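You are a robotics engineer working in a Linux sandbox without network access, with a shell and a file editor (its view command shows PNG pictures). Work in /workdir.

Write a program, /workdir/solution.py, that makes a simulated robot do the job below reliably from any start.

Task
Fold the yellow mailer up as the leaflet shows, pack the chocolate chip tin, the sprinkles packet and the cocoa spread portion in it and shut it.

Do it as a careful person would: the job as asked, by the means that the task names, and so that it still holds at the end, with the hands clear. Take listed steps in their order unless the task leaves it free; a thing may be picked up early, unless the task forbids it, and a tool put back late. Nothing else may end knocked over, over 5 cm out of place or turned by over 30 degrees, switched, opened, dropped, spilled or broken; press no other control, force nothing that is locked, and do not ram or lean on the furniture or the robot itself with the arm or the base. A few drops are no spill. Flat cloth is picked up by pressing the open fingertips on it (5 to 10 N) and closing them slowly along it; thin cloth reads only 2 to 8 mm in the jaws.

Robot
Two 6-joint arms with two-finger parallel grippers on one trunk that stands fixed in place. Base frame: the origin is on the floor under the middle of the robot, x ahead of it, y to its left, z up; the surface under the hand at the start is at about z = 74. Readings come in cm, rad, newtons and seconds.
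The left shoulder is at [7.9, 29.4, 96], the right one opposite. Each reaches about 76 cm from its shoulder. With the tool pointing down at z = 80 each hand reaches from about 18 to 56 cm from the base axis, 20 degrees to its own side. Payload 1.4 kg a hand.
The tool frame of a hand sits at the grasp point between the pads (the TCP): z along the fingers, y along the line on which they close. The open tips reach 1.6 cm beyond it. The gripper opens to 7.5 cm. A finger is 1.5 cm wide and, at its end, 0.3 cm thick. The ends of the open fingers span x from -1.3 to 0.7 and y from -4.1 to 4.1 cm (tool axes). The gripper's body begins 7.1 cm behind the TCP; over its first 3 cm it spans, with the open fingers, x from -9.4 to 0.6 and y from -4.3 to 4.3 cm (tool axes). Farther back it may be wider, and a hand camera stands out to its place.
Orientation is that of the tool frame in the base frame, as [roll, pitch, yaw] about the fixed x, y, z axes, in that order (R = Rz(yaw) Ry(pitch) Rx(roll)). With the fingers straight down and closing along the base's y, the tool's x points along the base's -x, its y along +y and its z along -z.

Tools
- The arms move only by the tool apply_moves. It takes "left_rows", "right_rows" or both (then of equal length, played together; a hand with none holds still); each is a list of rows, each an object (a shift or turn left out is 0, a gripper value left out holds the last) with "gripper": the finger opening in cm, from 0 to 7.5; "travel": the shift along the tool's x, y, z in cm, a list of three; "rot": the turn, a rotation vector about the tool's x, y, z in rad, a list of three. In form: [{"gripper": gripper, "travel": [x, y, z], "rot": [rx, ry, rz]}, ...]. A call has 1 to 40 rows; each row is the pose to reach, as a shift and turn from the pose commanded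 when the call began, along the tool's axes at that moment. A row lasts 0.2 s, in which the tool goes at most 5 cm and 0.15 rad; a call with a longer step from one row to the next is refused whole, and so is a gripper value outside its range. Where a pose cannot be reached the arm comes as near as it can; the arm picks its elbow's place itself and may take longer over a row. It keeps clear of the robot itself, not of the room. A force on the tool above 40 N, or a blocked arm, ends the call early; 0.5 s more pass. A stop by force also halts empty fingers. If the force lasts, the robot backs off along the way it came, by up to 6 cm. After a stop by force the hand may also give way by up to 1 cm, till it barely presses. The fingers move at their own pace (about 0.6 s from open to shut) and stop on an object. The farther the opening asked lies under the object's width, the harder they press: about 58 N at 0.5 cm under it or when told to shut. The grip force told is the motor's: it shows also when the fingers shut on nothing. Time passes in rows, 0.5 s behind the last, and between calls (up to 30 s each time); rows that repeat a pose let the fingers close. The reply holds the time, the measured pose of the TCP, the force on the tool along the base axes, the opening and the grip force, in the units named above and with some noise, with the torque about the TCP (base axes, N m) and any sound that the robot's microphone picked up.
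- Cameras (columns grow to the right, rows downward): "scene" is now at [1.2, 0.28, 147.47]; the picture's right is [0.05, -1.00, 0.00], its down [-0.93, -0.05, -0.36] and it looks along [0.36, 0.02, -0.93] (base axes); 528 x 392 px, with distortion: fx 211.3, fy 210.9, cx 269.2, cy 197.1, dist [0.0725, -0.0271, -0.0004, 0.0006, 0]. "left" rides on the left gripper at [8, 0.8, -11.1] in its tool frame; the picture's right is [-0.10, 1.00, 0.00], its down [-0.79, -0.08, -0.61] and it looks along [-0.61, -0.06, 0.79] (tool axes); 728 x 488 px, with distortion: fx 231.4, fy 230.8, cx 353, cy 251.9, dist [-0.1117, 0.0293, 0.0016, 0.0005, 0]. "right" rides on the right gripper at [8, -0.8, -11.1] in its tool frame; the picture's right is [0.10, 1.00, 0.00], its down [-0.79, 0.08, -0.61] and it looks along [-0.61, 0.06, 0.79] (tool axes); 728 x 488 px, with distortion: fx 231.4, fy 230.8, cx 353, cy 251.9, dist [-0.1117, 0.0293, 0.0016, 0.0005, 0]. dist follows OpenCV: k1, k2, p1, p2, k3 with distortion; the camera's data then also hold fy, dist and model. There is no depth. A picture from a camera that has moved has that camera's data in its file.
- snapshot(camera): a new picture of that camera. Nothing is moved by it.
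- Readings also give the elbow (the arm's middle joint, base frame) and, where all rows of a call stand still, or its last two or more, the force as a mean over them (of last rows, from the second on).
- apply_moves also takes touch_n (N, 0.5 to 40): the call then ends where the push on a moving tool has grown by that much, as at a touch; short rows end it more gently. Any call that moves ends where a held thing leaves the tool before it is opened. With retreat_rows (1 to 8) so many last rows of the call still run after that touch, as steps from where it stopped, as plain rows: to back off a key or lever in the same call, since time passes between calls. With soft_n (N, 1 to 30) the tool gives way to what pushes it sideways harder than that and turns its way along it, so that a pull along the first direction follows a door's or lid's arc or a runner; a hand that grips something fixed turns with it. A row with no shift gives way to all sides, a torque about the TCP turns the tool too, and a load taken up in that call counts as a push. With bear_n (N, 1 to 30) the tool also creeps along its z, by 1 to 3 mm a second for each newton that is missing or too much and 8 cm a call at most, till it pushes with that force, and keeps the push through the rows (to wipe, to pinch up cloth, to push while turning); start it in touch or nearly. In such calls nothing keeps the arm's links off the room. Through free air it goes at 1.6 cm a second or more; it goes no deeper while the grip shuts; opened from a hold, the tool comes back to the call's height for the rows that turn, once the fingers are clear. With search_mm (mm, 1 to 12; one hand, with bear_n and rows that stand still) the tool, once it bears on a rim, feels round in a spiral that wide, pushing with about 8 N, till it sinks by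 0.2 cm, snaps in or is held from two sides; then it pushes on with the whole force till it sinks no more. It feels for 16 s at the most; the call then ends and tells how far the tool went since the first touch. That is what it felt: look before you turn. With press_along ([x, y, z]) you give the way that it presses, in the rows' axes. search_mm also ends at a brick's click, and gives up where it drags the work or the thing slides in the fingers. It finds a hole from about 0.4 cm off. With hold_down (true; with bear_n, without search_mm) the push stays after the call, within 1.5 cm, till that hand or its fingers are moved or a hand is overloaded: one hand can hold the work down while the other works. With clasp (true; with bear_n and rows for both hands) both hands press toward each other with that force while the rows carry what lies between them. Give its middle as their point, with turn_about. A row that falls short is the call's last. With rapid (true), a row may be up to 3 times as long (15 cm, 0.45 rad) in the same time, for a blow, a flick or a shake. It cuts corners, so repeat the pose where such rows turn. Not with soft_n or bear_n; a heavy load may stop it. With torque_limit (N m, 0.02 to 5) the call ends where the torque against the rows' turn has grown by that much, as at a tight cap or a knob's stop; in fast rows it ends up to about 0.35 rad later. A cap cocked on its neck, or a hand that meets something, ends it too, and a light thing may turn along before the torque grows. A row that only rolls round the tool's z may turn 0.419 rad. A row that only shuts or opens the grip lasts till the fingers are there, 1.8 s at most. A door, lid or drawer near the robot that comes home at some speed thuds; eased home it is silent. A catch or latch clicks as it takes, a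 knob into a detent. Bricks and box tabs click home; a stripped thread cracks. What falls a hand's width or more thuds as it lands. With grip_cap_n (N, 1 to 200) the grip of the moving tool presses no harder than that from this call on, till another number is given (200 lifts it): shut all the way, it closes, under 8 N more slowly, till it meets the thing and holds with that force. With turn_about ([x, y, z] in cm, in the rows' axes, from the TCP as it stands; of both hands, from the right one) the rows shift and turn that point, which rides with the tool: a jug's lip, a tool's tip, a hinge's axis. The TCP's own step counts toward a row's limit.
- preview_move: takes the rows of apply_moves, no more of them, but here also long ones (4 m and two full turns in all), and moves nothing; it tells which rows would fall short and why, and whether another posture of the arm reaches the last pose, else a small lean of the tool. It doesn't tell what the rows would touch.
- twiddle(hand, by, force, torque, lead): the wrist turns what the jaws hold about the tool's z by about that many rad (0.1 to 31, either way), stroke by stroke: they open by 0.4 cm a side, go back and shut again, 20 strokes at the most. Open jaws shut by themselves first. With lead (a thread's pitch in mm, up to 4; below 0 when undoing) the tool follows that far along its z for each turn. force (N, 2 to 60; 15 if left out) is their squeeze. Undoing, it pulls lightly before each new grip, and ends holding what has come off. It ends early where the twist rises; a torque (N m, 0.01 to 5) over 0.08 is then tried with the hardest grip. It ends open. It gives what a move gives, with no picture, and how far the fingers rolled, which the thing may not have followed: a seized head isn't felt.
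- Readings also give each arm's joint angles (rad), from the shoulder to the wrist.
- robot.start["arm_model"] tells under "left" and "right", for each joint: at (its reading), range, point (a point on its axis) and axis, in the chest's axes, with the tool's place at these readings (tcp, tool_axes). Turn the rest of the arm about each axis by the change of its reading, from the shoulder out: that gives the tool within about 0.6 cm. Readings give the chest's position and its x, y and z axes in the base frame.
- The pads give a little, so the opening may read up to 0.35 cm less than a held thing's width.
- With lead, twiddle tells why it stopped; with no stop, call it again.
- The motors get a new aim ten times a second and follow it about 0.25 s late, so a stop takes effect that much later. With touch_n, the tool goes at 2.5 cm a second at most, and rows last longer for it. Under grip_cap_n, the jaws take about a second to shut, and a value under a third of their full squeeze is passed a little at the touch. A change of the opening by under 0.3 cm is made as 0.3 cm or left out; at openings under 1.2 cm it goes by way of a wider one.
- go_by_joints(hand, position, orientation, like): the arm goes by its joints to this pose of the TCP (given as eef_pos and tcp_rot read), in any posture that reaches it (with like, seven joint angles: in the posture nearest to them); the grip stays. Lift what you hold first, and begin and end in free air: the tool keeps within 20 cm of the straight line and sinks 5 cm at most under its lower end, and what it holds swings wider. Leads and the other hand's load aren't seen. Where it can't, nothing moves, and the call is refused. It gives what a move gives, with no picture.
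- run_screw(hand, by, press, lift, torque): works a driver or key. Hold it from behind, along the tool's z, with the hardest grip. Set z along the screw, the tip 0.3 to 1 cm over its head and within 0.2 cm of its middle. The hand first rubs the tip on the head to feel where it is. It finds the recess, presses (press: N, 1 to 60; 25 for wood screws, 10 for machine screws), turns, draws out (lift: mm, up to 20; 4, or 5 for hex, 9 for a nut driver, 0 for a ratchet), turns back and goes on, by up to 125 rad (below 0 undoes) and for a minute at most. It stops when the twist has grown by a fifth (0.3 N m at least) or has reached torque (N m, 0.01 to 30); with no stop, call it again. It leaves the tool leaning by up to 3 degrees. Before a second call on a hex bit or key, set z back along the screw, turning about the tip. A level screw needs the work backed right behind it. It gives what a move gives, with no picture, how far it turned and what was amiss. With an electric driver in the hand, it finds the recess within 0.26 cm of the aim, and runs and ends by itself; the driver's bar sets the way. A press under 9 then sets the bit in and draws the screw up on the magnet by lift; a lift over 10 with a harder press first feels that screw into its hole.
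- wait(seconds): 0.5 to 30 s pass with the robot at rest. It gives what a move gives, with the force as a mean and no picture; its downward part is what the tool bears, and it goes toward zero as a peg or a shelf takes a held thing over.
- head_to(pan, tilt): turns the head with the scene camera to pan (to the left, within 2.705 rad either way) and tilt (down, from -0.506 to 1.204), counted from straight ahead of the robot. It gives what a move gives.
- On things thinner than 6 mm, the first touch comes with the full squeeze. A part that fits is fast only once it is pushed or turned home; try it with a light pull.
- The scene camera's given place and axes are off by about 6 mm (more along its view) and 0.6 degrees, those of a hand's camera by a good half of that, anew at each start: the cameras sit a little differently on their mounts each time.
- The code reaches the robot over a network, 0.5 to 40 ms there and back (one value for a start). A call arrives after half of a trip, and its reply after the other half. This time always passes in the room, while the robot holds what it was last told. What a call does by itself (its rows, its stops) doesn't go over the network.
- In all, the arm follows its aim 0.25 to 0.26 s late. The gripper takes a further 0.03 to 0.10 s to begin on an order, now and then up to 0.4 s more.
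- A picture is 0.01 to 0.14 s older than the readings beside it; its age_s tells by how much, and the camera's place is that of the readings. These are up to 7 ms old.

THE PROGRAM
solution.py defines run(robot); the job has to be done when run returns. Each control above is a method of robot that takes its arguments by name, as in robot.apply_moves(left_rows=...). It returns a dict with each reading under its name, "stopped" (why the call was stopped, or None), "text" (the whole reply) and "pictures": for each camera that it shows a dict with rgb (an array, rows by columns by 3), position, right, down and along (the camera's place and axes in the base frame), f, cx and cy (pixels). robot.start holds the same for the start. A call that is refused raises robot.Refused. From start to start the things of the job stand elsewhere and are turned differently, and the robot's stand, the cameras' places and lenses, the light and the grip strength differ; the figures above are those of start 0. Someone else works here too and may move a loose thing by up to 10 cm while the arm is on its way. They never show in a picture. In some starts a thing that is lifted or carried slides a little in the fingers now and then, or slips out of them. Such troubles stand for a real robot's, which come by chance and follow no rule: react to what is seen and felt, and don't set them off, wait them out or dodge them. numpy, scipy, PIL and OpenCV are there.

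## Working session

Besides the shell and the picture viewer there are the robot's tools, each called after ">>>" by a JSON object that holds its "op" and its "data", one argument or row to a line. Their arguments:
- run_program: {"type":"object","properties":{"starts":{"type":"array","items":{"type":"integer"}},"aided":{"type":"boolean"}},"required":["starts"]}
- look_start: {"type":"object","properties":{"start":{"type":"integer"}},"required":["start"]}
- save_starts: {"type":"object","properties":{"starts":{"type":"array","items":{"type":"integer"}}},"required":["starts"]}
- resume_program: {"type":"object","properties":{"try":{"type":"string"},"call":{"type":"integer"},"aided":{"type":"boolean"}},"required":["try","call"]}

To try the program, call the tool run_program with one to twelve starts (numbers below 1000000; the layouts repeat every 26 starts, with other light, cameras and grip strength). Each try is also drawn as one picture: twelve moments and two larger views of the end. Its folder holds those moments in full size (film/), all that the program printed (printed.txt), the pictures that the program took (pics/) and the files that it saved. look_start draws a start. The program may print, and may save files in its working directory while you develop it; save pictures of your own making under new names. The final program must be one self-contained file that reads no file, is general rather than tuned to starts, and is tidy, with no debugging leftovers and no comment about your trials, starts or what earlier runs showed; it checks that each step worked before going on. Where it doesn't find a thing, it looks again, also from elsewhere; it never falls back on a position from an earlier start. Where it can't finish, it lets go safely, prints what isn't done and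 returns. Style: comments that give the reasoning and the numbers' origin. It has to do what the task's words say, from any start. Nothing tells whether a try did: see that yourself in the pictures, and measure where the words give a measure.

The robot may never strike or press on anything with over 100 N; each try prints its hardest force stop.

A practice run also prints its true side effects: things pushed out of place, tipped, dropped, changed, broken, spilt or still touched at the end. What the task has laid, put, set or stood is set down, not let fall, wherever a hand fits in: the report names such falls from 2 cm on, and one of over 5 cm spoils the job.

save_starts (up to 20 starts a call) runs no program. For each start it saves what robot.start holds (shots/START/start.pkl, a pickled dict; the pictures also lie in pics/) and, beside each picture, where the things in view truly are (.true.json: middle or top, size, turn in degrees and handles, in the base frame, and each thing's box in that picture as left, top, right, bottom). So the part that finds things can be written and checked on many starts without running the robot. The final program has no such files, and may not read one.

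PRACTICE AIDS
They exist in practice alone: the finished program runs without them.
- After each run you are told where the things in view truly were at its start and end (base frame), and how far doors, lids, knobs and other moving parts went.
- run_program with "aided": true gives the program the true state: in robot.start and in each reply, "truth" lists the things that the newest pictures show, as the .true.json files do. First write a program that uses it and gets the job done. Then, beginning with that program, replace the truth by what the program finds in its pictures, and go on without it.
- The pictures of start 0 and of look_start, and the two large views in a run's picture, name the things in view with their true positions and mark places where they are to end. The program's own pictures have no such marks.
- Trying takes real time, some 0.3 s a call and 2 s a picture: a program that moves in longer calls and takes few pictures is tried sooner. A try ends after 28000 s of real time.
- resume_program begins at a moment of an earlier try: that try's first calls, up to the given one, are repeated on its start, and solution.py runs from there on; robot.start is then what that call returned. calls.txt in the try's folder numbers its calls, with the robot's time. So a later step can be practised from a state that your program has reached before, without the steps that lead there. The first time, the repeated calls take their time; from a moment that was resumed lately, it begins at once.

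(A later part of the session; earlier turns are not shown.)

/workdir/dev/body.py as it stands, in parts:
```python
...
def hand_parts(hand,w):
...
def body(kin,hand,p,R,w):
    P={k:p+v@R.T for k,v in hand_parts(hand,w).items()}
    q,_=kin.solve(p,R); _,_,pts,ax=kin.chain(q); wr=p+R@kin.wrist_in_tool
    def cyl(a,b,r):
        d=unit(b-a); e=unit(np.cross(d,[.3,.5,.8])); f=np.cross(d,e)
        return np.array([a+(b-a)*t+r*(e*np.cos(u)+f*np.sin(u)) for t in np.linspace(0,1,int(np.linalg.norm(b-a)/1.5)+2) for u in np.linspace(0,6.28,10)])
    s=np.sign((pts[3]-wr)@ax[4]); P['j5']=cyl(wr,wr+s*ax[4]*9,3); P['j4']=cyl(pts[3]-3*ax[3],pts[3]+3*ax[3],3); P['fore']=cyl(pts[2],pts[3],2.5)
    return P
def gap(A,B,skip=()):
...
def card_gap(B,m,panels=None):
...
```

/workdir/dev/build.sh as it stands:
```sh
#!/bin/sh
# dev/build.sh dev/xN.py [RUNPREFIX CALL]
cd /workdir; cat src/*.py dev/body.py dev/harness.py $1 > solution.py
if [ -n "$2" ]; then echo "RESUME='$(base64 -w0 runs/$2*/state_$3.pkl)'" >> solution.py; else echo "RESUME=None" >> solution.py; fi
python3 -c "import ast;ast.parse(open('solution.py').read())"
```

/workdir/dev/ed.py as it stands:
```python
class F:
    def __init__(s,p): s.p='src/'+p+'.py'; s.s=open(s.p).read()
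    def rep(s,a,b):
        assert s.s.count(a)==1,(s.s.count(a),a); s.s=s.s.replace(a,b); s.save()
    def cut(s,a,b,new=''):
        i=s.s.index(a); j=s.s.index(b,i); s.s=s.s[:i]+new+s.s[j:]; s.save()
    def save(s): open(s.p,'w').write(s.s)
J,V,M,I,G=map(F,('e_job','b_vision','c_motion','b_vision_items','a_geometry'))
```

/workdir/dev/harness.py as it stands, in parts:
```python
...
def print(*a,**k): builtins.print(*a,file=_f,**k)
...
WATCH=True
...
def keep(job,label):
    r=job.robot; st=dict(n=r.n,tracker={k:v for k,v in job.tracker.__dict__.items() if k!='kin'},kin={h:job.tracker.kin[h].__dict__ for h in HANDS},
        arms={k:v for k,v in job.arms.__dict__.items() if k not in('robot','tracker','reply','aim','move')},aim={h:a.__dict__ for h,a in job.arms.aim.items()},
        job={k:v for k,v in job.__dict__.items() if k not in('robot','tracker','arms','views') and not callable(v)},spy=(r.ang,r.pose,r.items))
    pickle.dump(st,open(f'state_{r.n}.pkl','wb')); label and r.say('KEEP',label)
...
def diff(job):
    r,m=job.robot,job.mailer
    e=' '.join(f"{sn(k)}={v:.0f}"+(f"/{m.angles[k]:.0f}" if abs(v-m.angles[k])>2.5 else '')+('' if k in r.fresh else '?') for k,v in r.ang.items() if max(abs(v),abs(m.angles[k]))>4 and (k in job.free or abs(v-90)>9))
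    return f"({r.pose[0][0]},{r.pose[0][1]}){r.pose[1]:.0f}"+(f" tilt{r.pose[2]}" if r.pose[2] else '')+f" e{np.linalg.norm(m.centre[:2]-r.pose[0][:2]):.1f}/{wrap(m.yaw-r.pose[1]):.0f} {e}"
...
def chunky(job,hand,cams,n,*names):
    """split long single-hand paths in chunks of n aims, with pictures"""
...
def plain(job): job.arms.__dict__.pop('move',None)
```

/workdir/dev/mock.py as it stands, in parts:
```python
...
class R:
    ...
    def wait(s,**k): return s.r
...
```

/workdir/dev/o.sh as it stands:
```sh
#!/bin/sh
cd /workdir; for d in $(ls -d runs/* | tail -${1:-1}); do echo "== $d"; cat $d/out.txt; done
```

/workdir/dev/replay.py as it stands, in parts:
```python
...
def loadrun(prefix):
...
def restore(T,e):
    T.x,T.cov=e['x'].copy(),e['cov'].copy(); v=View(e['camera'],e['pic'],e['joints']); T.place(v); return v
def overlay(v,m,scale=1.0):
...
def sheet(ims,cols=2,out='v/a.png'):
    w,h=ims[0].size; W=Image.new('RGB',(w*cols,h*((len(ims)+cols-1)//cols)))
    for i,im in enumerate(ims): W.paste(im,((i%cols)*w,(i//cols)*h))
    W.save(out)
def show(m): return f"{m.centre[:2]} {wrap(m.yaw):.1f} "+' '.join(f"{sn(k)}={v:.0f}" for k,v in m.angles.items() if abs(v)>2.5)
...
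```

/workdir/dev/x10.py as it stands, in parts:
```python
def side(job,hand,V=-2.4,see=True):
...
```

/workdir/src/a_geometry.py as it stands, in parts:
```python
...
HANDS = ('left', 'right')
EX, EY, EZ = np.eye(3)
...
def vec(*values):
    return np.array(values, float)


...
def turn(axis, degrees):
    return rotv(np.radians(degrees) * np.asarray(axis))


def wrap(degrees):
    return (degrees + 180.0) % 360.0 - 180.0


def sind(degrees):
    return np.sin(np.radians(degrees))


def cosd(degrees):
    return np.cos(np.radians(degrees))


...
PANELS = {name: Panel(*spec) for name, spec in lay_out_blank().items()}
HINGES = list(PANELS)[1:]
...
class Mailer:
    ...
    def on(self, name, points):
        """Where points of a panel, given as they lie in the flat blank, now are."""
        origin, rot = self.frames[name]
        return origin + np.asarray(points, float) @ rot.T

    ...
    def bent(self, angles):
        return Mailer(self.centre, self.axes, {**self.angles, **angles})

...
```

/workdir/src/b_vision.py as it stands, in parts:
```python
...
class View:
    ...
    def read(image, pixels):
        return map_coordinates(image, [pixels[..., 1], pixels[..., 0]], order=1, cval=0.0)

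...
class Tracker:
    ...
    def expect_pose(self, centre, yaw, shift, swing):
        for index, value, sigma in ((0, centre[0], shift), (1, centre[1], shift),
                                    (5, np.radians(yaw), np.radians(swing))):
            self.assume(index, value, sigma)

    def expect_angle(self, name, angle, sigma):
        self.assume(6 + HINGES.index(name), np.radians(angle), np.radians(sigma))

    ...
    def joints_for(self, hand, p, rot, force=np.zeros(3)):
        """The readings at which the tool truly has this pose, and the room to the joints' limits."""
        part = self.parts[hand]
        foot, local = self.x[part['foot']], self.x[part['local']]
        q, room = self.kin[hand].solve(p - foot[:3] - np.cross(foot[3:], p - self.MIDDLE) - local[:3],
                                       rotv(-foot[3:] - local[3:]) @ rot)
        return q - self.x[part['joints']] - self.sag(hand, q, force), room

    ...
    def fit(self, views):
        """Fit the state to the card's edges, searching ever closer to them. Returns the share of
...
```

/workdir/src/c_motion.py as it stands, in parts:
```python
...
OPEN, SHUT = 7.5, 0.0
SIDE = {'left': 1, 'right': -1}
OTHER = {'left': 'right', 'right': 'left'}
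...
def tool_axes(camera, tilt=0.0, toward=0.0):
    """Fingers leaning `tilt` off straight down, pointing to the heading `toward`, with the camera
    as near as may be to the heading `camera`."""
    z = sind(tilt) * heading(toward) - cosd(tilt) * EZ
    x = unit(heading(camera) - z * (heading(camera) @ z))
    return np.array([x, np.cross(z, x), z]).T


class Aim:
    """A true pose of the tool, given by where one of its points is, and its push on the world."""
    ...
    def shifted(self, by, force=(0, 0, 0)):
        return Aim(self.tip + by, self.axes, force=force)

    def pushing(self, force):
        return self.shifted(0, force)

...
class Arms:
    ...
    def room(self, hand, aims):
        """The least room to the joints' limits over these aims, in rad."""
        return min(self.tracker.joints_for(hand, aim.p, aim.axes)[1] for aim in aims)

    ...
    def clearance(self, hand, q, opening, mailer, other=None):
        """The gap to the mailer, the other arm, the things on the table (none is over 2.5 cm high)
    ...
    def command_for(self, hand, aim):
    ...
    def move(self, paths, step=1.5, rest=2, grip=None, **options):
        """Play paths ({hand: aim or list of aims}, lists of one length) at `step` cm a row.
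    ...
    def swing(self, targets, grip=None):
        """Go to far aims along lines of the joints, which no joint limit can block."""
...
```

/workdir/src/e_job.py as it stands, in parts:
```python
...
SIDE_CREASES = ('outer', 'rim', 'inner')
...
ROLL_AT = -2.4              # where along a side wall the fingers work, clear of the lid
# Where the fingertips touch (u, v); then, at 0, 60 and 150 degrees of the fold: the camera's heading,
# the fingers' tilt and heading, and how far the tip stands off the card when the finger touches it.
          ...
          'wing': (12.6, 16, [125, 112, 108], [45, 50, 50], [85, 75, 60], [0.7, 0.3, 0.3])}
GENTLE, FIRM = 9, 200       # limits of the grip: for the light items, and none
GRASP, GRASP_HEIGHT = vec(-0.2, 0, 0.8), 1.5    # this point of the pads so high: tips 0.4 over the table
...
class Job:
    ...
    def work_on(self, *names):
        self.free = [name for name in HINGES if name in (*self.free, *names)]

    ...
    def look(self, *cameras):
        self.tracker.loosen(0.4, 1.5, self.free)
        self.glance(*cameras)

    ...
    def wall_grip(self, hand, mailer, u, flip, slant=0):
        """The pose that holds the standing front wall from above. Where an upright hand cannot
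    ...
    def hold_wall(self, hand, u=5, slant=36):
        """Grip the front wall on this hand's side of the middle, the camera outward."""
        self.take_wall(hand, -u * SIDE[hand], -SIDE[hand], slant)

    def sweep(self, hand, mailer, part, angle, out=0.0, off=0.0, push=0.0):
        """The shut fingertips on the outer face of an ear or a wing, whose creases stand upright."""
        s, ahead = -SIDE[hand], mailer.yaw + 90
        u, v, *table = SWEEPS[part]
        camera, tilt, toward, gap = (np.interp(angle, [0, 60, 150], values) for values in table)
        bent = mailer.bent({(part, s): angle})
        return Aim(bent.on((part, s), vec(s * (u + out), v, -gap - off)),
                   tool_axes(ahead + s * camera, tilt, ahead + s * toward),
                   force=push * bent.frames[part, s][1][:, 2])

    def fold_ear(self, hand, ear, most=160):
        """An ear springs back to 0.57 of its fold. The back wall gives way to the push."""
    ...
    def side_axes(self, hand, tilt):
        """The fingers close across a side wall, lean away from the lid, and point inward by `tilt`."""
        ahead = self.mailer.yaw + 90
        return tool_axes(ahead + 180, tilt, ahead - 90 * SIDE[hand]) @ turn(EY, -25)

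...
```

```bash
cd /workdir && cat > /tmp/a.py <<'E'
exec(open('dev/replay.py').read()); exec(open('dev/body.py').read())
class R: pass
r=R(); r.start=pickle.load(open('shots/14/start.pkl','rb')); job=Job(r); A=job.arms; T=job.tracker
def cmd(h,aim,w):
    p,rot=A.command_for(h,aim); return body(T.kin[h],h,p,rot,w)
for c,yaw in (((42,0),-90),((45.5,-.5),-95)):
  T.expect_pose(c,yaw,1,1)
  for n in HINGES:
      if n in('front','back') or n[0].endswith('ear'): T.expect_angle(n,90,1)
  for hand in HANDS:
    s,mailer,depth=-SIDE[hand],job.mailer,3.3
    def at(roll, force):
        axes = job.side_axes(hand, -roll)
        inward = -np.sign(axes[:, 1] @ mailer.axes[:, 0] * s)
        half = (0.6 * cosd(roll) + depth * sind(roll)) / 2
        return Aim(mailer.at(s * 9.65, ROLL_AT, 6.05) + axes @ turn(EY, 25) @ vec(0, inward * half, depth), axes, force=-force * EZ)
    o=OTHER[hand]
    for u,sl in ((5,36),(5,46),(7,36),(7,40),(7,46),(8,40),(6,50)):
        g=job.wall_grip(o,mailer,-u*SIDE[o],-SIDE[o],sl)
        if not g: print(c,hand,u,sl,'none'); continue
        H=cmd(o,g,0)
        cg=card_gap(H,mailer.bent({(k,-SIDE[o]):90 for k in SIDE_CREASES}),[('rim',-SIDE[o]),('front ear',-SIDE[o]),'lid']); k=min(cg,key=cg.get)
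        cf=card_gap({k:v for k,v in H.items() if k=='plate'},mailer,['front'])
        print(c,hand,u,sl,[gap(cmd(hand,at(*x),.3),H) for x in((16,12),(22,12))],k,round(cg[k],1),round(min(cf.values()),1),round(A.room(o,[g]),2))
E
python3 /tmp/a.py | sed 's/np.float64//g'
```

```text
(42, 0) left 5 36 [((0.9), 'j5', 'plate'), ((0.3), 'j5', 'plate')] ('f-', ('rim', 1)) 0.3 1.9 0.97
(42, 0) left 5 46 [((2.2), 'j5', 'plate'), ((0.3), 'j5', 'plate')] ('f+', ('rim', 1)) 1.0 3.0 0.83
(42, 0) left 7 36 [((2.8), 'j5', 'plate'), ((0.4), 'j5', 'plate')] ('f-', ('front ear', 1)) 0.0 2.5 0.93
(42, 0) left 7 40 [((3.7), 'j5', 'plate'), ((0.6), 'j5', 'plate')] ('f-', ('front ear', 1)) 0.1 2.7 0.89
(42, 0) left 7 46 [((4.2), 'j5', 'plate'), ((1.3), 'j5', 'plate')] ('f-', ('front ear', 1)) 0.0 3.6 0.81
(42, 0) left 8 40 [((4.3), 'j5', 'plate'), ((1.3), 'j5', 'plate')] ('f+', ('front ear', 1)) 0.0 3.1 0.88
(42, 0) left 6 50 [((4.4), 'j5', 'plate'), ((1.8), 'j5', 'plate')] ('f-', ('front ear', 1)) 0.1 2.5 0.75
(42, 0) right 5 36 [((4.6), 'motor', 'plate'), ((2.8), 'motor', 'plate')] ('f+', ('rim', -1)) 1.1 2.9 0.97
(42, 0) right 5 46 [((6.9), 'motor', 'plate'), ((4.3), 'motor', 'plate')] ('f+', ('rim', -1)) 1.0 3.0 0.83
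(42, 0) right 7 36 [((7.0), 'motor', 'plate'), ((4.5), 'motor', 'plate')] ('f+', ('front ear', -1)) 0.0 2.5 0.93
(42, 0) right 7 40 [((8.1), 'motor', 'plate'), ((5.6), 'motor', 'plate')] ('f+', ('front ear', -1)) 0.1 2.7 0.89
(42, 0) right 7 46 [((8.9), 'motor', 'plate'), ((6.2), 'motor', 'plate')] ('f+', ('front ear', -1)) 0.0 3.6 0.81
(42, 0) right 8 40 [((8.8), 'motor', 'plate'), ((6.3), 'motor', 'plate')] ('f+', ('front ear', -1)) 0.0 3.1 0.88
(42, 0) right 6 50 [((9.0), 'motor', 'plate'), ((6.4), 'motor', 'plate')] ('f+', ('front ear', -1)) 0.1 2.5 0.75
(45.5, -0.5) left 5 36 [((1.1), 'j5', 'plate'), ((0.3), 'j5', 'plate')] ('f+', ('rim', 1)) 1.1 3.0 1.02
(45.5, -0.5) left 5 46 [((3.2), 'j5', 'plate'), ((0.2), 'j5', 'plate')] ('f+', ('rim', 1)) 1.0 3.1 0.86
(45.5, -0.5) left 7 36 [((3.7), 'j5', 'plate'), ((1.0), 'j5', 'plate')] ('f-', ('rim', 1)) 0.0 2.5 1.01
(45.5, -0.5) left 7 40 [((4.5), 'j5', 'plate'), ((1.7), 'j5', 'plate')] ('f-', ('front ear', 1)) 0.1 2.7 0.94
(45.5, -0.5) left 7 46 [((4.9), 'j5', 'plate'), ((2.0), 'j5', 'plate')] ('f-', ('front ear', 1)) 0.0 3.6 0.84
(45.5, -0.5) left 8 40 [((5.1), 'j5', 'plate'), ((2.2), 'j5', 'plate')] ('f+', ('front ear', 1)) 0.0 3.1 0.93
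(45.5, -0.5) left 6 50 [((5.3), 'j5', 'plate'), ((2.4), 'j5', 'plate')] ('f-', ('front ear', 1)) 0.0 2.5 0.78
(45.5, -0.5) right 5 36 [((4.5), 'motor', 'plate'), ((2.7), 'motor', 'plate')] ('f+', ('rim', -1)) 1.1 3.0 0.96
(45.5, -0.5) right 5 46 [((6.9), 'motor', 'plate'), ((4.2), 'motor', 'plate')] ('f+', ('rim', -1)) 1.0 3.1 0.78
(45.5, -0.5) right 7 36 [((6.9), 'motor', 'plate'), ((4.4), 'motor', 'plate')] ('f+', ('front ear', -1)) 0.0 2.5 0.9
(45.5, -0.5) right 7 40 [((8.1), 'motor', 'plate'), ((5.6), 'motor', 'plate')] ('f+', ('front ear', -1)) 0.0 2.5 0.88
(45.5, -0.5) right 7 46 [((8.8), 'motor', 'plate'), ((6.0), 'motor', 'plate')] ('f+', ('front ear', -1)) 0.0 3.6 0.77
(45.5, -0.5) right 8 40 [((8.7), 'motor', 'plate'), ((6.2), 'motor', 'plate')] ('f+', ('front ear', -1)) 0.0 3.1 0.85
(45.5, -0.5) right 6 50 [((9.0), 'motor', 'plate'), ((6.3), 'motor', 'plate')] ('f+', ('rim', -1)) 0.0 2.5 0.7
```

```bash
cd /workdir && grep -h "click" runs/073_start{42,58,61,44,45,50,62}/out.txt | cut -c1-190; cat > /tmp/a.py <<'E'
exec(open('dev/replay.py').read())
ims=[]
T,log=loadrun('073_start42')
for e in log:
    if e['n'] in (251,): v=restore(T,e); ims.append(overlay(v,T.mailer(),.7))
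T,log=loadrun('073_start53')
for e in log:
    if 200<=e['n']<=211:
        v=restore(T,e); print(e['n'],e['camera'],show(T.mailer())); 
        if e['camera']!='left': T.fit([v]); ims.append(overlay(v,T.mailer(),.7))
sheet(ims)
E
python3 /tmp/a.py
```

```text
   ! 240 None ['heard: click, click']
   ! 220 None ['heard: click, click']
   ! 244 None ['right hand out of reach, approached as far as the arm can: row 1 (row 1: the arm would meet the other arm; short by 0.3 cm and 0.035 rad)', 'heard: click, click']
   ! 268 None ['heard: click, click']
   ! 292 None ['right hand out of reach, approached as far as the arm can: row 1 (row 1: the arm would meet the other arm; short by 0.4 cm and 0.035 rad)', 'heard: click, click']
   ! 239 None ['heard: click, click']
   ! 262 None ['heard: click, click']
   ! 226 None ['heard: click, click']
   ! 249 None ['heard: click, click']
   ! 261 None ['heard: click, click']
   ! 284 None ['heard: click, click']
   ! 247 None ['heard: click, click']
   ! 270 None ['heard: click, click']
204 right [41.84  0.41] -90.3 front=90 back=78 fe+=89 be+=88 be-=-25
209 scene [41.66  0.58] -90.7 front=92 back=77 fe+=87 be+=82 be-=-25
210 left [41.66  0.58] -90.7 front=92 back=77 fe+=87 be+=82 be-=-25
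211 right [41.66  0.58] -90.7 front=92 back=77 fe+=87 be+=82 be-=-25
```

View /workdir/v/a.png

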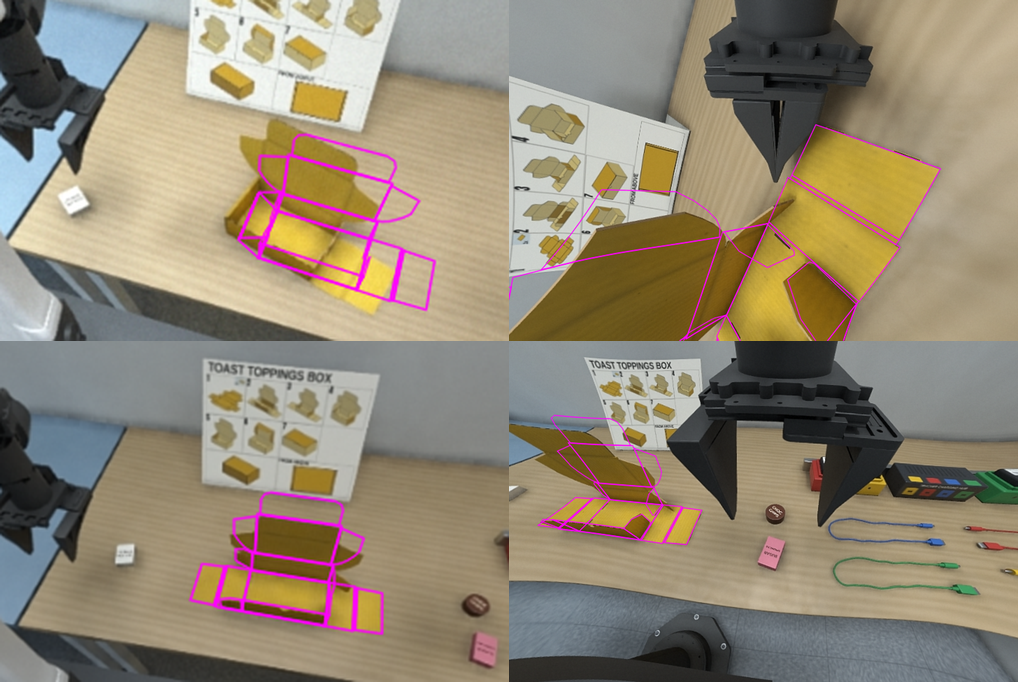

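```bash
cd /workdir && cat > dev/x1.py <<'E'
def trial(job):
    global WATCH; WATCH=False
    A,r=job.arms,job.robot
    job.hold_wall('left'); print(diff(job))
    chunky(job,'right',['scene'],20,('back ear',1),'back',('front ear',1))
    job.fold_ear('right','front ear'); print(diff(job)); plain(job); keep(job,None)
    chunky(job,'right',['right'],1,('back ear',1),'back')
    job.fold_ear('right','back ear'); print(diff(job))
E
sh dev/build.sh dev/x1.py 073_start61 189
```

```text
(no output)
```

>>> {"op": "resume_program", "data": {
  "try": "073_start61",
  "call": 189,
  "aided": true
}}

```text
start 61: the program ran to its end; ended at 454 s after 78 calls; force stops 0; side effects: tb box front is still touched; picture: runs/074_start61/film.png
truly, at the start (base frame, cm): yellow mailer middle [53.5, 5.2, 74.1], turned 39.0 degrees; chocolate chip tin middle [64.8, -13.2, 75.1], turned 2.0 degrees; yellow mailer inside top [53.2, 5.5, 74.2], turned 39.0 degrees; sprinkles packet middle [47.8, -22.1, 75.0], turned -26.0 degrees; cocoa spread portion middle [61.6, 29.9, 74.9], turned -148.0 degrees; yellow mailer left inner wall middle [38.7, -6.8, 74.1], turned to -0.0 degrees (shut 90.0, open 0.0); yellow mailer left wall top middle [41.2, -4.8, 74.1], turned to -0.0 degrees (shut 90.0, open 0.0); yellow mailer left lid wing middle [34.0, 11.6, 74.1], turned to 0.0 degrees (shut 90.0, open 0.0); yellow mailer left front ear middle [49.6, -8.8, 74.1], turned to -0.0 degrees (shut 90.0, open 0.0); yellow mailer left outer wall middle [43.7, -2.8, 74.1], turned to -0.0 degrees (shut 90.0, open 0.0); yellow mailer tuck flap middle [37.5, 24.8, 74.1], turned to 0.0 degrees (shut 90.0, open 0.0); yellow mailer lid middle [42.6, 18.4, 74.1], turned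 to -0.0 degrees (shut 90.0, open 0.0); yellow mailer left back ear middle [39.0, 4.2, 74.1], turned to 0.0 degrees (shut 90.0, open 0.0); yellow mailer back wall middle [48.0, 11.9, 74.1], turned to -0.0 degrees (shut 90.0, open 0.0); yellow mailer right lid wing middle [51.1, 25.5, 74.1], turned to 0.0 degrees (shut 90.0, open 0.0); yellow mailer front wall middle [58.9, -1.4, 74.1], turned to 0.0 degrees (shut 90.0, open 0.0)
truly, at the end (base frame, cm): yellow mailer middle [45.5, -0.1, 74.2], turned -91.0 degrees; chocolate chip tin middle [47.4, -40.9, 75.1], turned -12.0 degrees; yellow mailer inside top [45.9, -0.1, 74.3], turned -91.0 degrees; sprinkles packet middle [59.1, -41.0, 75.0], turned -105.0 degrees; yellow mailer right wall top middle [45.1, -15.9, 74.1], turned to 0.7 degrees (shut 90.0, open 0.0); yellow mailer right inner wall middle [45.1, -19.1, 74.1], turned to 0.3 degrees (shut 90.0, open 0.0); yellow mailer front wall middle [39.8, 0.0, 77.1], turned to 89.4 degrees (shut 90.0, open 0.0); yellow mailer left front ear middle [40.1, 11.8, 76.9], turned to -0.8 degrees (shut 90.0, open 0.0); yellow mailer right outer wall middle [45.2, -12.7, 74.2], turned to -1.0 degrees (shut 90.0, open 0.0); yellow mailer right back ear middle [49.1, -9.3, 77.5], turned to 95.9 degrees (shut 90.0, open 0.0); yellow mailer left outer wall middle [45.7, 12.5, 74.1], turned to 0.3 degrees (shut 90.0, open 0.0); yellow mailer right lid wing middle [53.4, -11.2, 85.6], turned to 0.0 degrees (shut 90.0, open 0.0); yellow mailer right front ear middle [42.1, -9.1, 77.1], turned to 95.7 degrees (shut 90.0, open 0.0); yellow mailer left wall top middle [45.8, 15.7, 74.1], turned to -0.1 degrees (shut 90.0, open 0.0); yellow mailer back wall middle [51.7, -0.2, 77.1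], turned to 76.9 degrees (shut 90.0, open 0.0); yellow mailer left back ear middle [52.8, 11.4, 76.7], turned to -19.6 degrees (shut 90.0, open 0.0)
truly, parts that move: yellow mailer left inner wall turns from 90 (shut) to 0 (open) degrees: -0 at the start, -0 to 0.1 on the way, 0 at the end; yellow mailer left wall top turns from 90 (shut) to 0 (open) degrees: -0 at the start, -0.1 to -0 on the way, -0.1 at the end; yellow mailer left lid wing turns from 90 (shut) to 0 (open) degrees: 0 at the start, 0 to 0.8 on the way, 0.5 at the end; yellow mailer left front ear turns from 90 (shut) to 0 (open) degrees: -0 at the start, -5.9 to -0 on the way, -0.8 at the end; yellow mailer left outer wall turns from 90 (shut) to 0 (open) degrees: -0 at the start, -0.1 to 0.7 on the way, 0.3 at the end; yellow mailer tuck flap turns from 90 (shut) to 0 (open) degrees: 0 at the start, 0 to 3.3 on the way, 1.1 at the end; yellow mailer lid turns from 90 (shut) to 0 (open) degrees: -0 at the start, -3.4 to 10.1 on the way, 0.2 at the end; yellow mailer left back ear turns from 90 (shut) to 0 (open) degrees: 0 at the start, -22.1 to 1 on the way, -19.6 at the end
```

```bash
cd /workdir; sh dev/o.sh 1 | sed 's/ f \[[^]]*\]//; s/ w [0-9.]*//'
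```

```text
== runs/074_start61
(45.3,-0.1)-91 e0.6/0 be-=-22 back=88 front=90/83 be+=-22?
  195 r uvz [18.2  -7.54  2.77] err [-0.18 -0.2  -0.24] F [ 1 -1  2] be+=-22? back=88 fe+=-1 [45.3, -0.1] -91.0 
  197 r uvz [ 6.29 -4.    3.26] err [ 0.27 -0.2  -0.12] F [ 3  0 -1] be+=-22 back=88 fe+=166 [45.3, -0.1] -91.0 
  200 r uvz [15.85 -4.38  3.39] err [ 0.03 -0.17  0.02] F [ 2  1 -1] be+=-22 back=87 fe+=96 [45.3, -0.1] -91.0 
(45.3,-0.1)-91 e0.5/0 be-=-22 back=87 front=89 be+=-22 fe+=96/93
  203 r uvz [15.43 -3.19  2.87] err [ 0.01 -0.16 -0.13] F [-2  0  0] be+=-22 back=87 [45.3, -0.1] -91.0 
  205 r uvz [15.42 -1.83  2.95] err [-0.03 -0.2  -0.12] F [-2  0  0] be+=-22 back=87 [45.3, -0.1] -91.0 
  207 r uvz [15.45 -0.53  2.99] err [-0.07 -0.26 -0.14] F [-2  0  0] be+=-22 back=87 [45.3, -0.1] -91.0 
  209 r uvz [15.38  0.92  3.14] err [ 0.07 -0.19 -0.04] F [-3  0  0] be+=-22 back=87 [45.3, -0.1] -91.0 
  211 r uvz [15.39  1.98  3.04] err [-0.13 -0.17 -0.17] F [-3  1  1] be+=-22 back=87 [45.3, -0.1] -91.0 
  213 r uvz [15.51  3.28  3.05] err [-0.04 -0.23 -0.18] F [-2  1  0] be+=-22 back=87 [45.3, -0.1] -91.0 
  215 r uvz [15.62  4.34  3.13] err [-0.14 -0.25 -0.09] F [-3  1  0] be+=-22 back=87 [45.3, -0.1] -91.0 
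  217 r uvz [15.64  5.51  3.04] err [-0.06 -0.17 -0.17] F [-3  0  0] be+=-22 back=87 [45.3, -0.1] -91.0 
  219 r uvz [15.81  6.61  3.11] err [-0.01 -0.2  -0.08] F [-3  1  1] be+=-22 back=87 [45.3, -0.1] -91.0 
  221 r uvz [15.91  7.51  3.02] err [-0.09 -0.13 -0.14] F [-4  0  1] be+=-22 back=87 [45.3, -0.1] -91.0 
  223 r uvz [16.03  8.53  3.05] err [ 0.02 -0.08 -0.06] F [-4  1  1] be+=-22 back=87 [45.3, -0.1] -91.0 
  225 r uvz [16.29  9.32  2.9 ] err [-0.04 -0.14 -0.16] F [-4  0  0] be+=-22 back=87 [45.3, -0.1] -91.0 
  227 r uvz [16.51 10.18  2.96] err [ 0.03 -0.13 -0.04] F [-4  0  1] be+=-22 back=87 [45.3, -0.1] -91.0 
  229 r uvz [16.79 10.96  2.83] err [ 0.09 -0.19 -0.1 ] F [-4  1  0] be+=-22 back=87 [45.3, -0.1] -91.0 
  231 r uvz [11.94  8.91  2.85] err [-0.07  0.04 -0.18] F [ 4  0 -1] be+=-22 back=87 [45.3, -0.1] -91.0 
  233 r uvz [12.34  8.1   2.98] err [ 0.03  0.02 -0.09] F [ 5  0 -2] be+=-12 back=87 [45.3, -0.1] -91.0 
  235 r uvz [12.97  7.19  3.08] err [ 0.08 -0.08 -0.05] F [ 4  0 -2] be+=-3 back=87 [45.3, -0.1] -91.0 
  237 r uvz [13.22  5.99  3.13] err [ 0.03 -0.12 -0.06] F [ 3  1 -2] be+=8 back=89 [45.3, -0.1] -91.0 
  239 r uvz [13.1   4.89  3.05] err [ 0.13 -0.15 -0.2 ] F [ 3 -1 -1] be+=20 back=91 [45.3, -0.2] -91.0 
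  241 r uvz [12.71  3.96  3.17] err [ 0.27 -0.3  -0.13] F [ 3 -1 -1] be+=29 back=95 [45.3, -0.2] -92.0 
  243 r uvz [12.26  3.7   3.53] err [ 0.86 -0.7   0.18] F [ 3 -2 -1] be+=34 back=94 [45.3, -0.2] -92.0 1
  245 r uvz [11.28  3.23  3.4 ] err [ 0.91 -0.68  0.03] F [ 2 -2  0] be+=53 back=93 [45.3, -0.1] -92.0 1
  247 r uvz [9.8  2.26 3.27] err [ 0.08 -0.27 -0.2 ] F [ 2 -1 -2] be+=86 back=92 [45.3, -0.1] -91.0 
  249 r uvz [8.63 2.52 3.55] err [-0.14 -0.19 -0.23] F [ 2 -1 -1] be+=105 back=87 [45.3, -0.1] -91.0 
  251 r uvz [7.65 3.17 3.66] err [-0.29 -0.2  -0.28] F [ 1 -1 -1] be+=120 back=80 [45.3, -0.1] -91.0 
  253 r uvz [6.74 4.34 3.66] err [-0.19 -0.14 -0.21] F [-2 -1  2] be+=142 back=77 [45.4, -0.1] -91.0 
  255 r uvz [6.05 5.12 3.25] err [-0.38 -0.02 -0.3 ] F [-2  0  1] be+=166 back=76 [45.5, -0.1] -91.0 
  258 r uvz [7.14 3.88 3.71] err [-0.08 -0.13 -0.22] F [ 2  1 -2] be+=131 back=76 [45.5, -0.1] -91.0 
  260 r uvz [8.63 2.66 3.64] err [ 0.02 -0.16 -0.12] F [ 2  2 -2] be+=106 back=77 [45.5, -0.1] -91.0 
  262 r uvz [9.85 2.34 3.4 ] err [ 0.22 -0.07  0.02] F [-2  0  0] be+=96 back=77 [45.5, -0.1] -91.0 
  264 r uvz [11.12  2.6   3.25] err [ 0.1  -0.08 -0.11] F [-3  1  1] be+=96 back=77 [45.5, -0.1] -91.0 
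  266 r uvz [15.86  4.14  3.05] err [-0.07 -0.11 -0.23] F [-2  1  0] be+=96 back=77 [45.5, -0.1] -91.0 
(45.5,-0.1)-91 e0.6/0 be-=-20 back=77 front=89 be+=96/99 fe+=96/91
```

```bash
cd /workdir && cat > dev/x1.py <<'E'
LIFT=0
def fold_ear(self, hand, ear, most=160):
    name, mailer = (ear, -SIDE[hand]), self.mailer
    now, back = mailer.angles[name], mailer.angles['back']
    self.work_on(name)
    def at(angle, out=0.0, off=0.0):
        leaning = mailer.bent({'back': np.interp(angle, [90, 150], [back, 66])})
        return self.sweep(hand, leaning, ear, angle, out, off)
    self.arms.swing({hand: at(now, 5, 1)}, grip={hand: SHUT})
    if ear=='back ear': chunky(self,'right',['right'],7,name,'back')
    self.arms.move({hand: [at(now, 0, 1)] + [at(a).pushing(np.interp(a,[0,20,50,80],[0,LIFT,LIFT,0])*EZ*(ear=='back ear')) for a in np.linspace(now, most, 12)]}, step=1)
    plain(self)
    self.robot.wait(seconds=3)
    self.arms.move({hand: [at(a) for a in (135, 110, 90, 70)] + [at(70, 0, 5)]}, rest=0)
    self.tracker.expect_angle(name, 88, 10)
    self.tracker.expect_angle('back', back - 5, 10)
    self.look(hand)
Job.fold_ear=fold_ear
def trial(job):
    global WATCH; WATCH=False
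    job.hold_wall('left')
    job.fold_ear('right','front ear'); job.fold_ear('right','back ear'); print(diff(job))
E
sed -i 's/^LIFT=.*/LIFT=2/' dev/x1.py; sh dev/build.sh dev/x1.py 073_start61 189
```

```text
(no output)
```

>>> {"op": "resume_program", "data": {
  "try": "073_start61",
  "call": 189,
  "aided": true
}}

```text
start 61: the program ran to its end; ended at 428 s after 17 calls; force stops 0; side effects: tb box front is still touched; picture: runs/075_start61/film.png
truly, at the start (base frame, cm): yellow mailer middle [53.5, 5.2, 74.1], turned 39.0 degrees; chocolate chip tin middle [64.8, -13.2, 75.1], turned 2.0 degrees; yellow mailer inside top [53.2, 5.5, 74.2], turned 39.0 degrees; sprinkles packet middle [47.8, -22.1, 75.0], turned -26.0 degrees; cocoa spread portion middle [61.6, 29.9, 74.9], turned -148.0 degrees; yellow mailer left inner wall middle [38.7, -6.8, 74.1], turned to -0.0 degrees (shut 90.0, open 0.0); yellow mailer left wall top middle [41.2, -4.8, 74.1], turned to -0.0 degrees (shut 90.0, open 0.0); yellow mailer left lid wing middle [34.0, 11.6, 74.1], turned to 0.0 degrees (shut 90.0, open 0.0); yellow mailer left front ear middle [49.6, -8.8, 74.1], turned to -0.0 degrees (shut 90.0, open 0.0); yellow mailer left outer wall middle [43.7, -2.8, 74.1], turned to -0.0 degrees (shut 90.0, open 0.0); yellow mailer tuck flap middle [37.5, 24.8, 74.1], turned to 0.0 degrees (shut 90.0, open 0.0); yellow mailer lid middle [42.6, 18.4, 74.1], turned to -0.0 degrees (shut 90.0, open 0.0); yellow mailer left back ear middle [39.0, 4.2, 74.1], turned to 0.0 degrees (shut 90.0, open 0.0); yellow mailer back wall middle [48.0, 11.9, 74.1], turned to -0.0 degrees (shut 90.0, open 0.0); yellow mailer right lid wing middle [51.1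, 25.5, 74.1], turned to 0.0 degrees (shut 90.0, open 0.0); yellow mailer front wall middle [58.9, -1.4, 74.1], turned to 0.0 degrees (shut 90.0, open 0.0)
truly, at the end (base frame, cm): yellow mailer middle [44.6, -0.6, 74.3], turned -93.0 degrees; chocolate chip tin middle [47.4, -40.9, 75.1], turned -12.0 degrees; yellow mailer inside top [45.0, -0.6, 74.4], turned -93.0 degrees; sprinkles packet middle [59.1, -41.0, 75.0], turned -105.0 degrees; yellow mailer right back ear middle [49.2, -12.6, 77.3], turned to 3.9 degrees (shut 90.0, open 0.0); yellow mailer front wall middle [39.0, -0.3, 77.3], turned to 90.1 degrees (shut 90.0, open 0.0); yellow mailer left front ear middle [39.5, 11.5, 76.9], turned to -0.8 degrees (shut 90.0, open 0.0); yellow mailer right wall top middle [43.8, -16.4, 74.4], turned to 1.1 degrees (shut 90.0, open 0.0); yellow mailer right inner wall middle [43.7, -19.6, 74.4], turned to 0.5 degrees (shut 90.0, open 0.0); yellow mailer right outer wall middle [44.0, -13.2, 74.4], turned to -2.1 degrees (shut 90.0, open 0.0); yellow mailer left outer wall middle [45.2, 12.0, 74.1], turned to 1.1 degrees (shut 90.0, open 0.0); yellow mailer right lid wing middle [48.9, -11.6, 86.1], turned to -0.7 degrees (shut 90.0, open 0.0); yellow mailer right front ear middle [41.0, -9.5, 77.3], turned to 94.8 degrees (shut 90.0, open 0.0); yellow mailer left wall top middle [45.3, 15.2, 74.1], turned to -0.1 degrees (shut 90.0, open 0.0); yellow mailer back wall middle [49.9, -0.8, 77.3], turned to 95.0 degrees (shut 90.0, open 0.0); yellow mailer left back ear middle [51.4, 10.8, 77.0], turned to -21.9 degrees (shut 90.0, open 0.0)
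truly, parts that move: yellow mailer left inner wall turns from 90 (shut) to 0 (open) degrees: -0 at the start, -0 to 0.1 on the way, 0.1 at the end; yellow mailer left wall top turns from 90 (shut) to 0 (open) degrees: -0 at the start, -0.1 to -0 on the way, -0.1 at the end; yellow mailer left lid wing turns from 90 (shut) to 0 (open) degrees: 0 at the start, 0 to 0.5 on the way, 0.5 at the end; yellow mailer left front ear turns from 90 (shut) to 0 (open) degrees: -0 at the start, -0.8 to -0 on the way, -0.8 at the end; yellow mailer left outer wall turns from 90 (shut) to 0 (open) degrees: -0 at the start, -0 to 1.1 on the way, 1.1 at the end; yellow mailer tuck flap turns from 90 (shut) to 0 (open) degrees: 0 at the start, 0 to 1.1 on the way, 1.1 at the end; yellow mailer lid turns from 90 (shut) to 0 (open) degrees: -0 at the start, -0 to 0.1 on the way, 0.1 at the end; yellow mailer left back ear turns from 90 (shut) to 0 (open) degrees: 0 at the start, -22 to 0 on the way, -21.9 at the end
```

```bash
cd /workdir; sh dev/o.sh 1 | sed 's/ f \[[^]]*\]//; s/ w [0-9.]*//'
```

```text
== runs/075_start61
  201 r uvz [12.09  4.11  4.3 ] err [ 1.25 -0.54  0.93] F [ 3 -2 -1] be+=25 back=96 [45.1, -0.1] -92.0 
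  203 r uvz [7.71 7.19 4.32] err [ 1.66 -1.71  0.78] F [-2 -7  4] be+=26 back=93 [45.6, 1.3] -87.0 
(44.6,-0.6)-93 tilt1 e0.5/1 be-=-22? back=95 front=90 be+=4/94 fe+=95/89
```

```bash
cd /workdir && wc -c runs/073_start53/printed.txt; cat > /tmp/a.py <<'E'
exec(open('dev/replay.py').read()); exec(open('dev/body.py').read())
for n in (42,44,45,50,53,58,61,62):
    log=pickle.load(open(f'runs/073_start{n}/log.pkl','rb')); out=[]
    for e in log:
        k=('back ear',1)
        if k in e['fresh'] and (not out or abs(out[-1][1]-e['ang'][k])>2): out.append((e['n'],round(e['ang'][k]),round(e['ang']['back'])))
    print(n,out[:6])
class R: pass
r=R(); r.start=pickle.load(open('shots/14/start.pkl','rb')); job=Job(r); A=job.arms; T=job.tracker
print(T.kin['right'].limits.T)
h='right'; s=1
import itertools
for ang in (-25,0,25,50):
  for v in (7.0,7.6):
    res=[]
    for cam,tilt,tow in itertools.product(range(100,300,10),range(20,66,5),range(50,131,10)):
        if abs(abs(wrap(cam-tow))-90)>200: continue
        ok=True; room=9
        for c in (45.5,42):
            T.expect_pose((c,0),-90,1,1); m=job.mailer.bent({'back':92,'front':90,('back ear',1):ang,('front ear',1):92})
            a=Aim(m.on(('back ear',1),vec(13.4,v,-.4)),tool_axes(cam,tilt,tow)); room=min(room,A.room(h,[a]))
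            if room<.1: ok=False; break
        if not ok: continue
        B={k:a.p+x@a.axes.T for k,x in HP.items()} if 'HP' in globals() else None
        if B is None: HP=hand_parts(h,0); B={k:a.p+x@a.axes.T for k,x in HP.items()}
        tab=min(x[:,2].min() for k,x in B.items())-74
        if tab<.8: continue
        g=card_gap(B,m,[('wing',1),'lid',('back ear',1)]); w=min(x for k,x in g.items() if k[1]!=('back ear',1))
        o,Rr=m.frames['back ear',1]; l=(np.r_[B['f+'],B['f-']]-o)@Rr; ins=(l@PANELS['back ear',1].normals.T-PANELS['back ear',1].offsets).max(1)<.3
        top=l[ins][l[ins][:,2].argmax()]
        res.append((round(min(w,2*tab-.6,10*room,2)-max(top[2],0),1),cam,tilt,tow,round(room,2),round(tab,1),round(w,1),top.round(1).tolist()))
    print(ang,v,*sorted(res)[::-1][:4],sep='\n   ')
E
python3 /tmp/a.py | sed 's/np.float64//g'
```

```text
0 runs/073_start53/printed.txt
42 [(2, 0, 0), (144, -31, 98), (191, 98, 82), (226, 88, 87)]
44 [(2, 0, 0), (142, -24, 96), (190, 97, 78), (225, 89, 86)]
45 [(2, 0, 0), (133, -24, 96), (178, 96, 78), (213, 89, 86)]
50 [(2, 0, 0), (165, -27, 98), (213, 99, 81), (248, 89, 86)]
53 [(6, 0, 0), (156, -27, 97), (171, -20, 80), (204, 22, 94), (255, 12, 73)]
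58 [(6, 0, 0), (127, -21, 95), (172, 96, 78), (207, 89, 86)]
61 [(2, 0, 0), (159, -22, 95), (203, 25, 95), (219, 94, 79), (254, 89, 86)]
62 [(2, 0, 0), (153, -28, 97), (199, 99, 80), (234, 89, 87)]
[[-2.58 -1.54  0.03 -1.54  0.03 -2.06]
 [ 3.02  2.06  3.05  1.54  3.11  2.06]]
-25
   7.0
   ((1.4), 180, 60, 90, 0.34, (1.3), (4.3), [14.5, 7.8, 0.6])
   ((1.4), 180, 55, 90, 0.38, (1.3), (3.7), [14.6, 9.1, 0.6])
   ((1.4), 180, 45, 90, 0.4, (1.3), (2.5), [14.5, 8.4, 0.6])
   ((1.4), 100, 30, 110, 0.22, (1.3), (2.3), [14.3, 10.1, 0.5])
-25
   7.6
   ((1.6), 100, 30, 110, 0.22, (1.9), (2.5), [14.5, 8.3, 0.4])
   ((1.4), 190, 50, 90, 0.42, (1.9), (2.6), [14.4, 9.7, 0.6])
   ((1.4), 180, 65, 90, 0.3, (1.5), (4.3), [14.6, 9.1, 0.6])
   ((1.4), 180, 60, 90, 0.35, (1.9), (4.1), [14.5, 8.4, 0.6])
0
   7.0
   ((1.8), 180, 55, 90, (0.58), (1.2), (3.7), [13.6, 6.8, 0.1])
   ((1.8), 180, 50, 90, (0.66), (1.3), (2.9), [13.6, 6.8, 0.1])
   ((1.8), 180, 45, 90, (0.69), (1.3), (2.2), [13.6, 6.8, 0.1])
   ((1.8), 110, 35, 110, 0.26, (1.2), (1.8), [13.1, 7.3, 0.0])
0
   7.6
   ((2.0), 110, 35, 110, 0.26, (1.8), (2.4), [13.1, 7.9, 0.0])
   (2, 100, 40, 110, (0.28), (1.3), (2.9), [13.1, 8.0, -0.1])
   (2, 100, 35, 110, (0.35), (1.8), (2.5), [13.0, 7.9, -0.1])
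   ((2.0), 100, 30, 110, (0.4), (1.8), (2.0), [14.2, 10.0, -0.0])
25
   7.0
   ((1.7), 190, 55, 100, 0.19, (1.2), (3.4), [13.5, 7.3, 0.1])
   ((1.7), 190, 50, 100, 0.31, (1.2), (2.7), [13.5, 7.2, 0.1])
   ((1.7), 190, 45, 100, 0.4, (1.2), (1.9), [13.5, 7.2, 0.1])
   ((1.7), 180, 50, 90, (0.67), (1.2), (2.8), [13.4, 7.2, 0.1])
25
   7.6
   ((2.0), 250, 60, 100, (0.37), (1.3), (2.4), [13.8, 7.5, 0.0])
   ((2.0), 100, 35, 120, (0.23), (1.7), (2.0), [13.2, 7.9, 0.0])
   ((2.0), 100, 35, 110, (0.45), (1.7), (2.0), [13.2, 7.9, 0.0])
   ((1.9), 240, 60, 100, 0.31, (1.6), (2.9), [13.7, 7.6, 0.1])
50
   7.0
   ((1.7), 190, 55, 100, (0.49), (1.1), (2.4), [13.7, 7.3, -0.0])
   ((1.6), 200, 60, 100, (0.43), (1.1), (3.0), [13.8, 7.2, -0.0])
   ((1.6), 200, 55, 100, (0.49), (1.1), (2.2), [13.8, 7.2, -0.0])
   ((1.6), 190, 60, 100, (0.42), (1.1), (3.1), [13.8, 7.3, -0.0])
50
   7.6
   (2, 240, 65, 100, (0.37), (1.5), (2.4), [13.9, 7.7, -0.1])
   (2, 230, 65, 100, (0.35), (1.3), (2.7), [13.9, 7.7, -0.1])
   (2, 230, 65, 90, (0.4), (1.5), (2.7), [13.8, 7.7, -0.0])
   ((2.0), 220, 65, 90, (0.4), (1.3), (3.0), [13.8, 7.7, 0.0])
```

```bash
cd /workdir && cat > /tmp/e.py <<'E'
exec(open('dev/ed.py').read())
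J.cut("# Where the fingertips touch (u, v); then","GENTLE, FIRM","""# At some angles of a fold: where the fingertips touch (u, v), the camera's heading, the fingers' tilt
# and heading, and how far the tip stands off the card when the finger touches it. A back ear is first
# pushed near its foot: a higher push tips its wall forward, and its corner digs into the side.
SWEEPS = {'front ear': {0: (13, -8.8, 180, 40, 45, 0.4), 60: (13, -8.8, 180, 40, 75, 0.4),
                        150: (13, -8.8, 180, 32, 80, 0.5)},
          'back ear': {-25: (13.4, 7.2, 180, 50, 90, 1.0), 10: (13.4, 7.2, 180, 50, 90, 0.5),
                       50: (13.4, 7.4, 170, 50, 90, 0.5), 85: (13, 8.8, 112, 50, 72, 0.45),
                       150: (13, 8.8, 108, 50, 60, 0.3)},
          'wing': {0: (12.6, 16, 125, 45, 85, 0.7), 60: (12.6, 16, 112, 50, 75, 0.3),
                   150: (12.6, 16, 108, 50, 60, 0.3)}}
""")
J.rep("""        u, v, *table = SWEEPS[part]
        camera, tilt, toward, gap = (np.interp(angle, [0, 60, 150], values) for values in table)
""","""        u, v, camera, tilt, toward, gap = (np.interp(angle, list(SWEEPS[part]), values)
                                           for values in zip(*SWEEPS[part].values()))
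""")
J.rep("""        self.arms.swing({hand: at(now, 5, 1)}, grip={hand: SHUT})
        self.arms.move({hand: [at(now, 0, 1)] + [at(a) for a in np.linspace(now, most, 12)]}, step=1)
""","""        self.arms.swing({hand: at(now, 6, 1).shifted(3 * EZ)}, grip={hand: SHUT})
        self.arms.move({hand: [at(now, 3, 1), at(now, 0, 1), *map(at, np.linspace(now, most, 14))]}, step=1)
""")
E
python3 /tmp/e.py; cat > /tmp/a.py <<'E'
exec(open('dev/replay.py').read()); exec(open('dev/body.py').read())
class R: pass
r=R(); r.start=pickle.load(open('shots/14/start.pkl','rb')); job=Job(r); A=job.arms; T=job.tracker
for ang,out,off,up in [(-30,6,1,3),(-30,3,1,0),(-30,0,1,0)]+[(a,0,0,0) for a in (-25,0,25,50,60,70,80,90)]:
    rooms=[]
    for h in HANDS:
      for c,yaw in (((45.5,0),-93),((45.5,0),-87),((42,0),-90)):
        s=-SIDE[h]; T.expect_pose(c,yaw,1,1); m=job.mailer.bent({'back':85,'front':90,('back ear',s):ang,('front ear',s):92})
        a=job.sweep(h,m,'back ear',ang,out,off).shifted(up*EZ); rooms.append(A.room(h,[a]))
    B=body(T.kin[h],h,a.p,a.axes,0); g=card_gap(B,m,[('wing',1),'lid',('front ear',1)]); k=min(g,key=g.get)
    print(ang,np.round(rooms,2),'table',round(min(x[:,2].min() for x in B.values())-74,1),k,round(g[k],1),round(A.clearance(h,T.joints_for(h,a.p,a.axes)[0],0,m),1))
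E
python3 /tmp/a.py
```

```text
-30 [-1.35 -0.4  -0.04 -0.41 -1.36 -0.05] table 3.9 ('plate', ('wing', 1)) 8.2 2.7
-30 [-0.86  0.01  0.39  0.01 -0.87  0.38] table 1.0 ('plate', ('wing', 1)) 5.5 -0.1
-30 [-0.41  0.4   0.67  0.39 -0.41  0.67] table 1.1 ('plate', ('wing', 1)) 2.9 -0.0
-25 [-0.16  0.64  0.67  0.64 -0.17  0.67] table 1.2 ('plate', ('wing', 1)) 2.5 0.0
0 [0.26 0.67 0.67 0.67 0.26 0.66] table 1.4 ('plate', ('wing', 1)) 2.9 0.1
25 [0.63 0.67 0.67 0.67 0.63 0.67] table 1.6 ('plate', ('wing', 1)) 2.7 0.1
50 [0.66 0.67 0.67 0.67 0.66 0.67] table 1.8 ('plate', ('wing', 1)) 2.0 0.1
60 [0.67 0.69 0.68 0.69 0.67 0.68] table 2.2 ('plate', ('wing', 1)) 2.1 0.2
70 [0.69 0.72 0.7  0.72 0.69 0.7 ] table 2.0 ('plate', ('wing', 1)) 2.2 0.2
80 [0.72 0.76 0.74 0.76 0.72 0.74] table 1.6 ('plate', ('wing', 1)) 2.4 0.2
90 [0.74 0.72 0.77 0.72 0.74 0.77] table 1.5 ('f-', ('front ear', 1)) 2.3 0.2
```

```bash
cd /workdir && cat > /tmp/e.py <<'E'
exec(open('dev/ed.py').read())
J.rep("{-25: (13.4, 7.2, 180, 50, 90, 1.0), 10: (13.4, 7.2, 180, 50, 90, 0.5),","{-25: (13.4, 7.1, 180, 50, 72, 1.4), 15: (13.4, 7.2, 180, 50, 85, 0.5),")
J.rep("""        return Aim(bent.on((part, s), vec(s * (u + out), v, -gap - off)),
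""","""        return Aim(bent.on((part, s), vec(s * u, v, -gap - off)) + s * out * mailer.axes[:, 0],
""")
E
python3 /tmp/e.py; python3 /tmp/a.py | head -6; cat > dev/x1.py <<'E'
def trial(job):
    global WATCH; WATCH=False
    job.hold_wall('left')
    job.fold_ear('right','front ear'); chunky(job,'right',['right'],4,('back ear',1),'back'); job.fold_ear('right','back ear'); print(diff(job))
E
sh dev/build.sh dev/x1.py 073_start61 189
```

```text
-30 [0.7  0.72 0.71 0.72 0.7  0.71] table 3.9 ('plate', ('wing', 1)) 6.5 2.9
-30 [0.71 0.75 0.73 0.75 0.71 0.73] table 0.9 ('plate', ('wing', 1)) 3.9 -0.1
-30 [0.74 0.77 0.76 0.77 0.73 0.76] table 0.9 ('plate', ('wing', 1)) 1.5 -0.1
-25 [0.73 0.77 0.75 0.77 0.73 0.75] table 1.0 ('plate', ('wing', 1)) 1.8 -0.3
0 [0.68 0.7  0.69 0.7  0.68 0.69] table 1.3 ('plate', ('wing', 1)) 2.9 0.2
25 [0.67 0.68 0.67 0.68 0.67 0.67] table 1.6 ('plate', ('wing', 1)) 2.7 0.0
```

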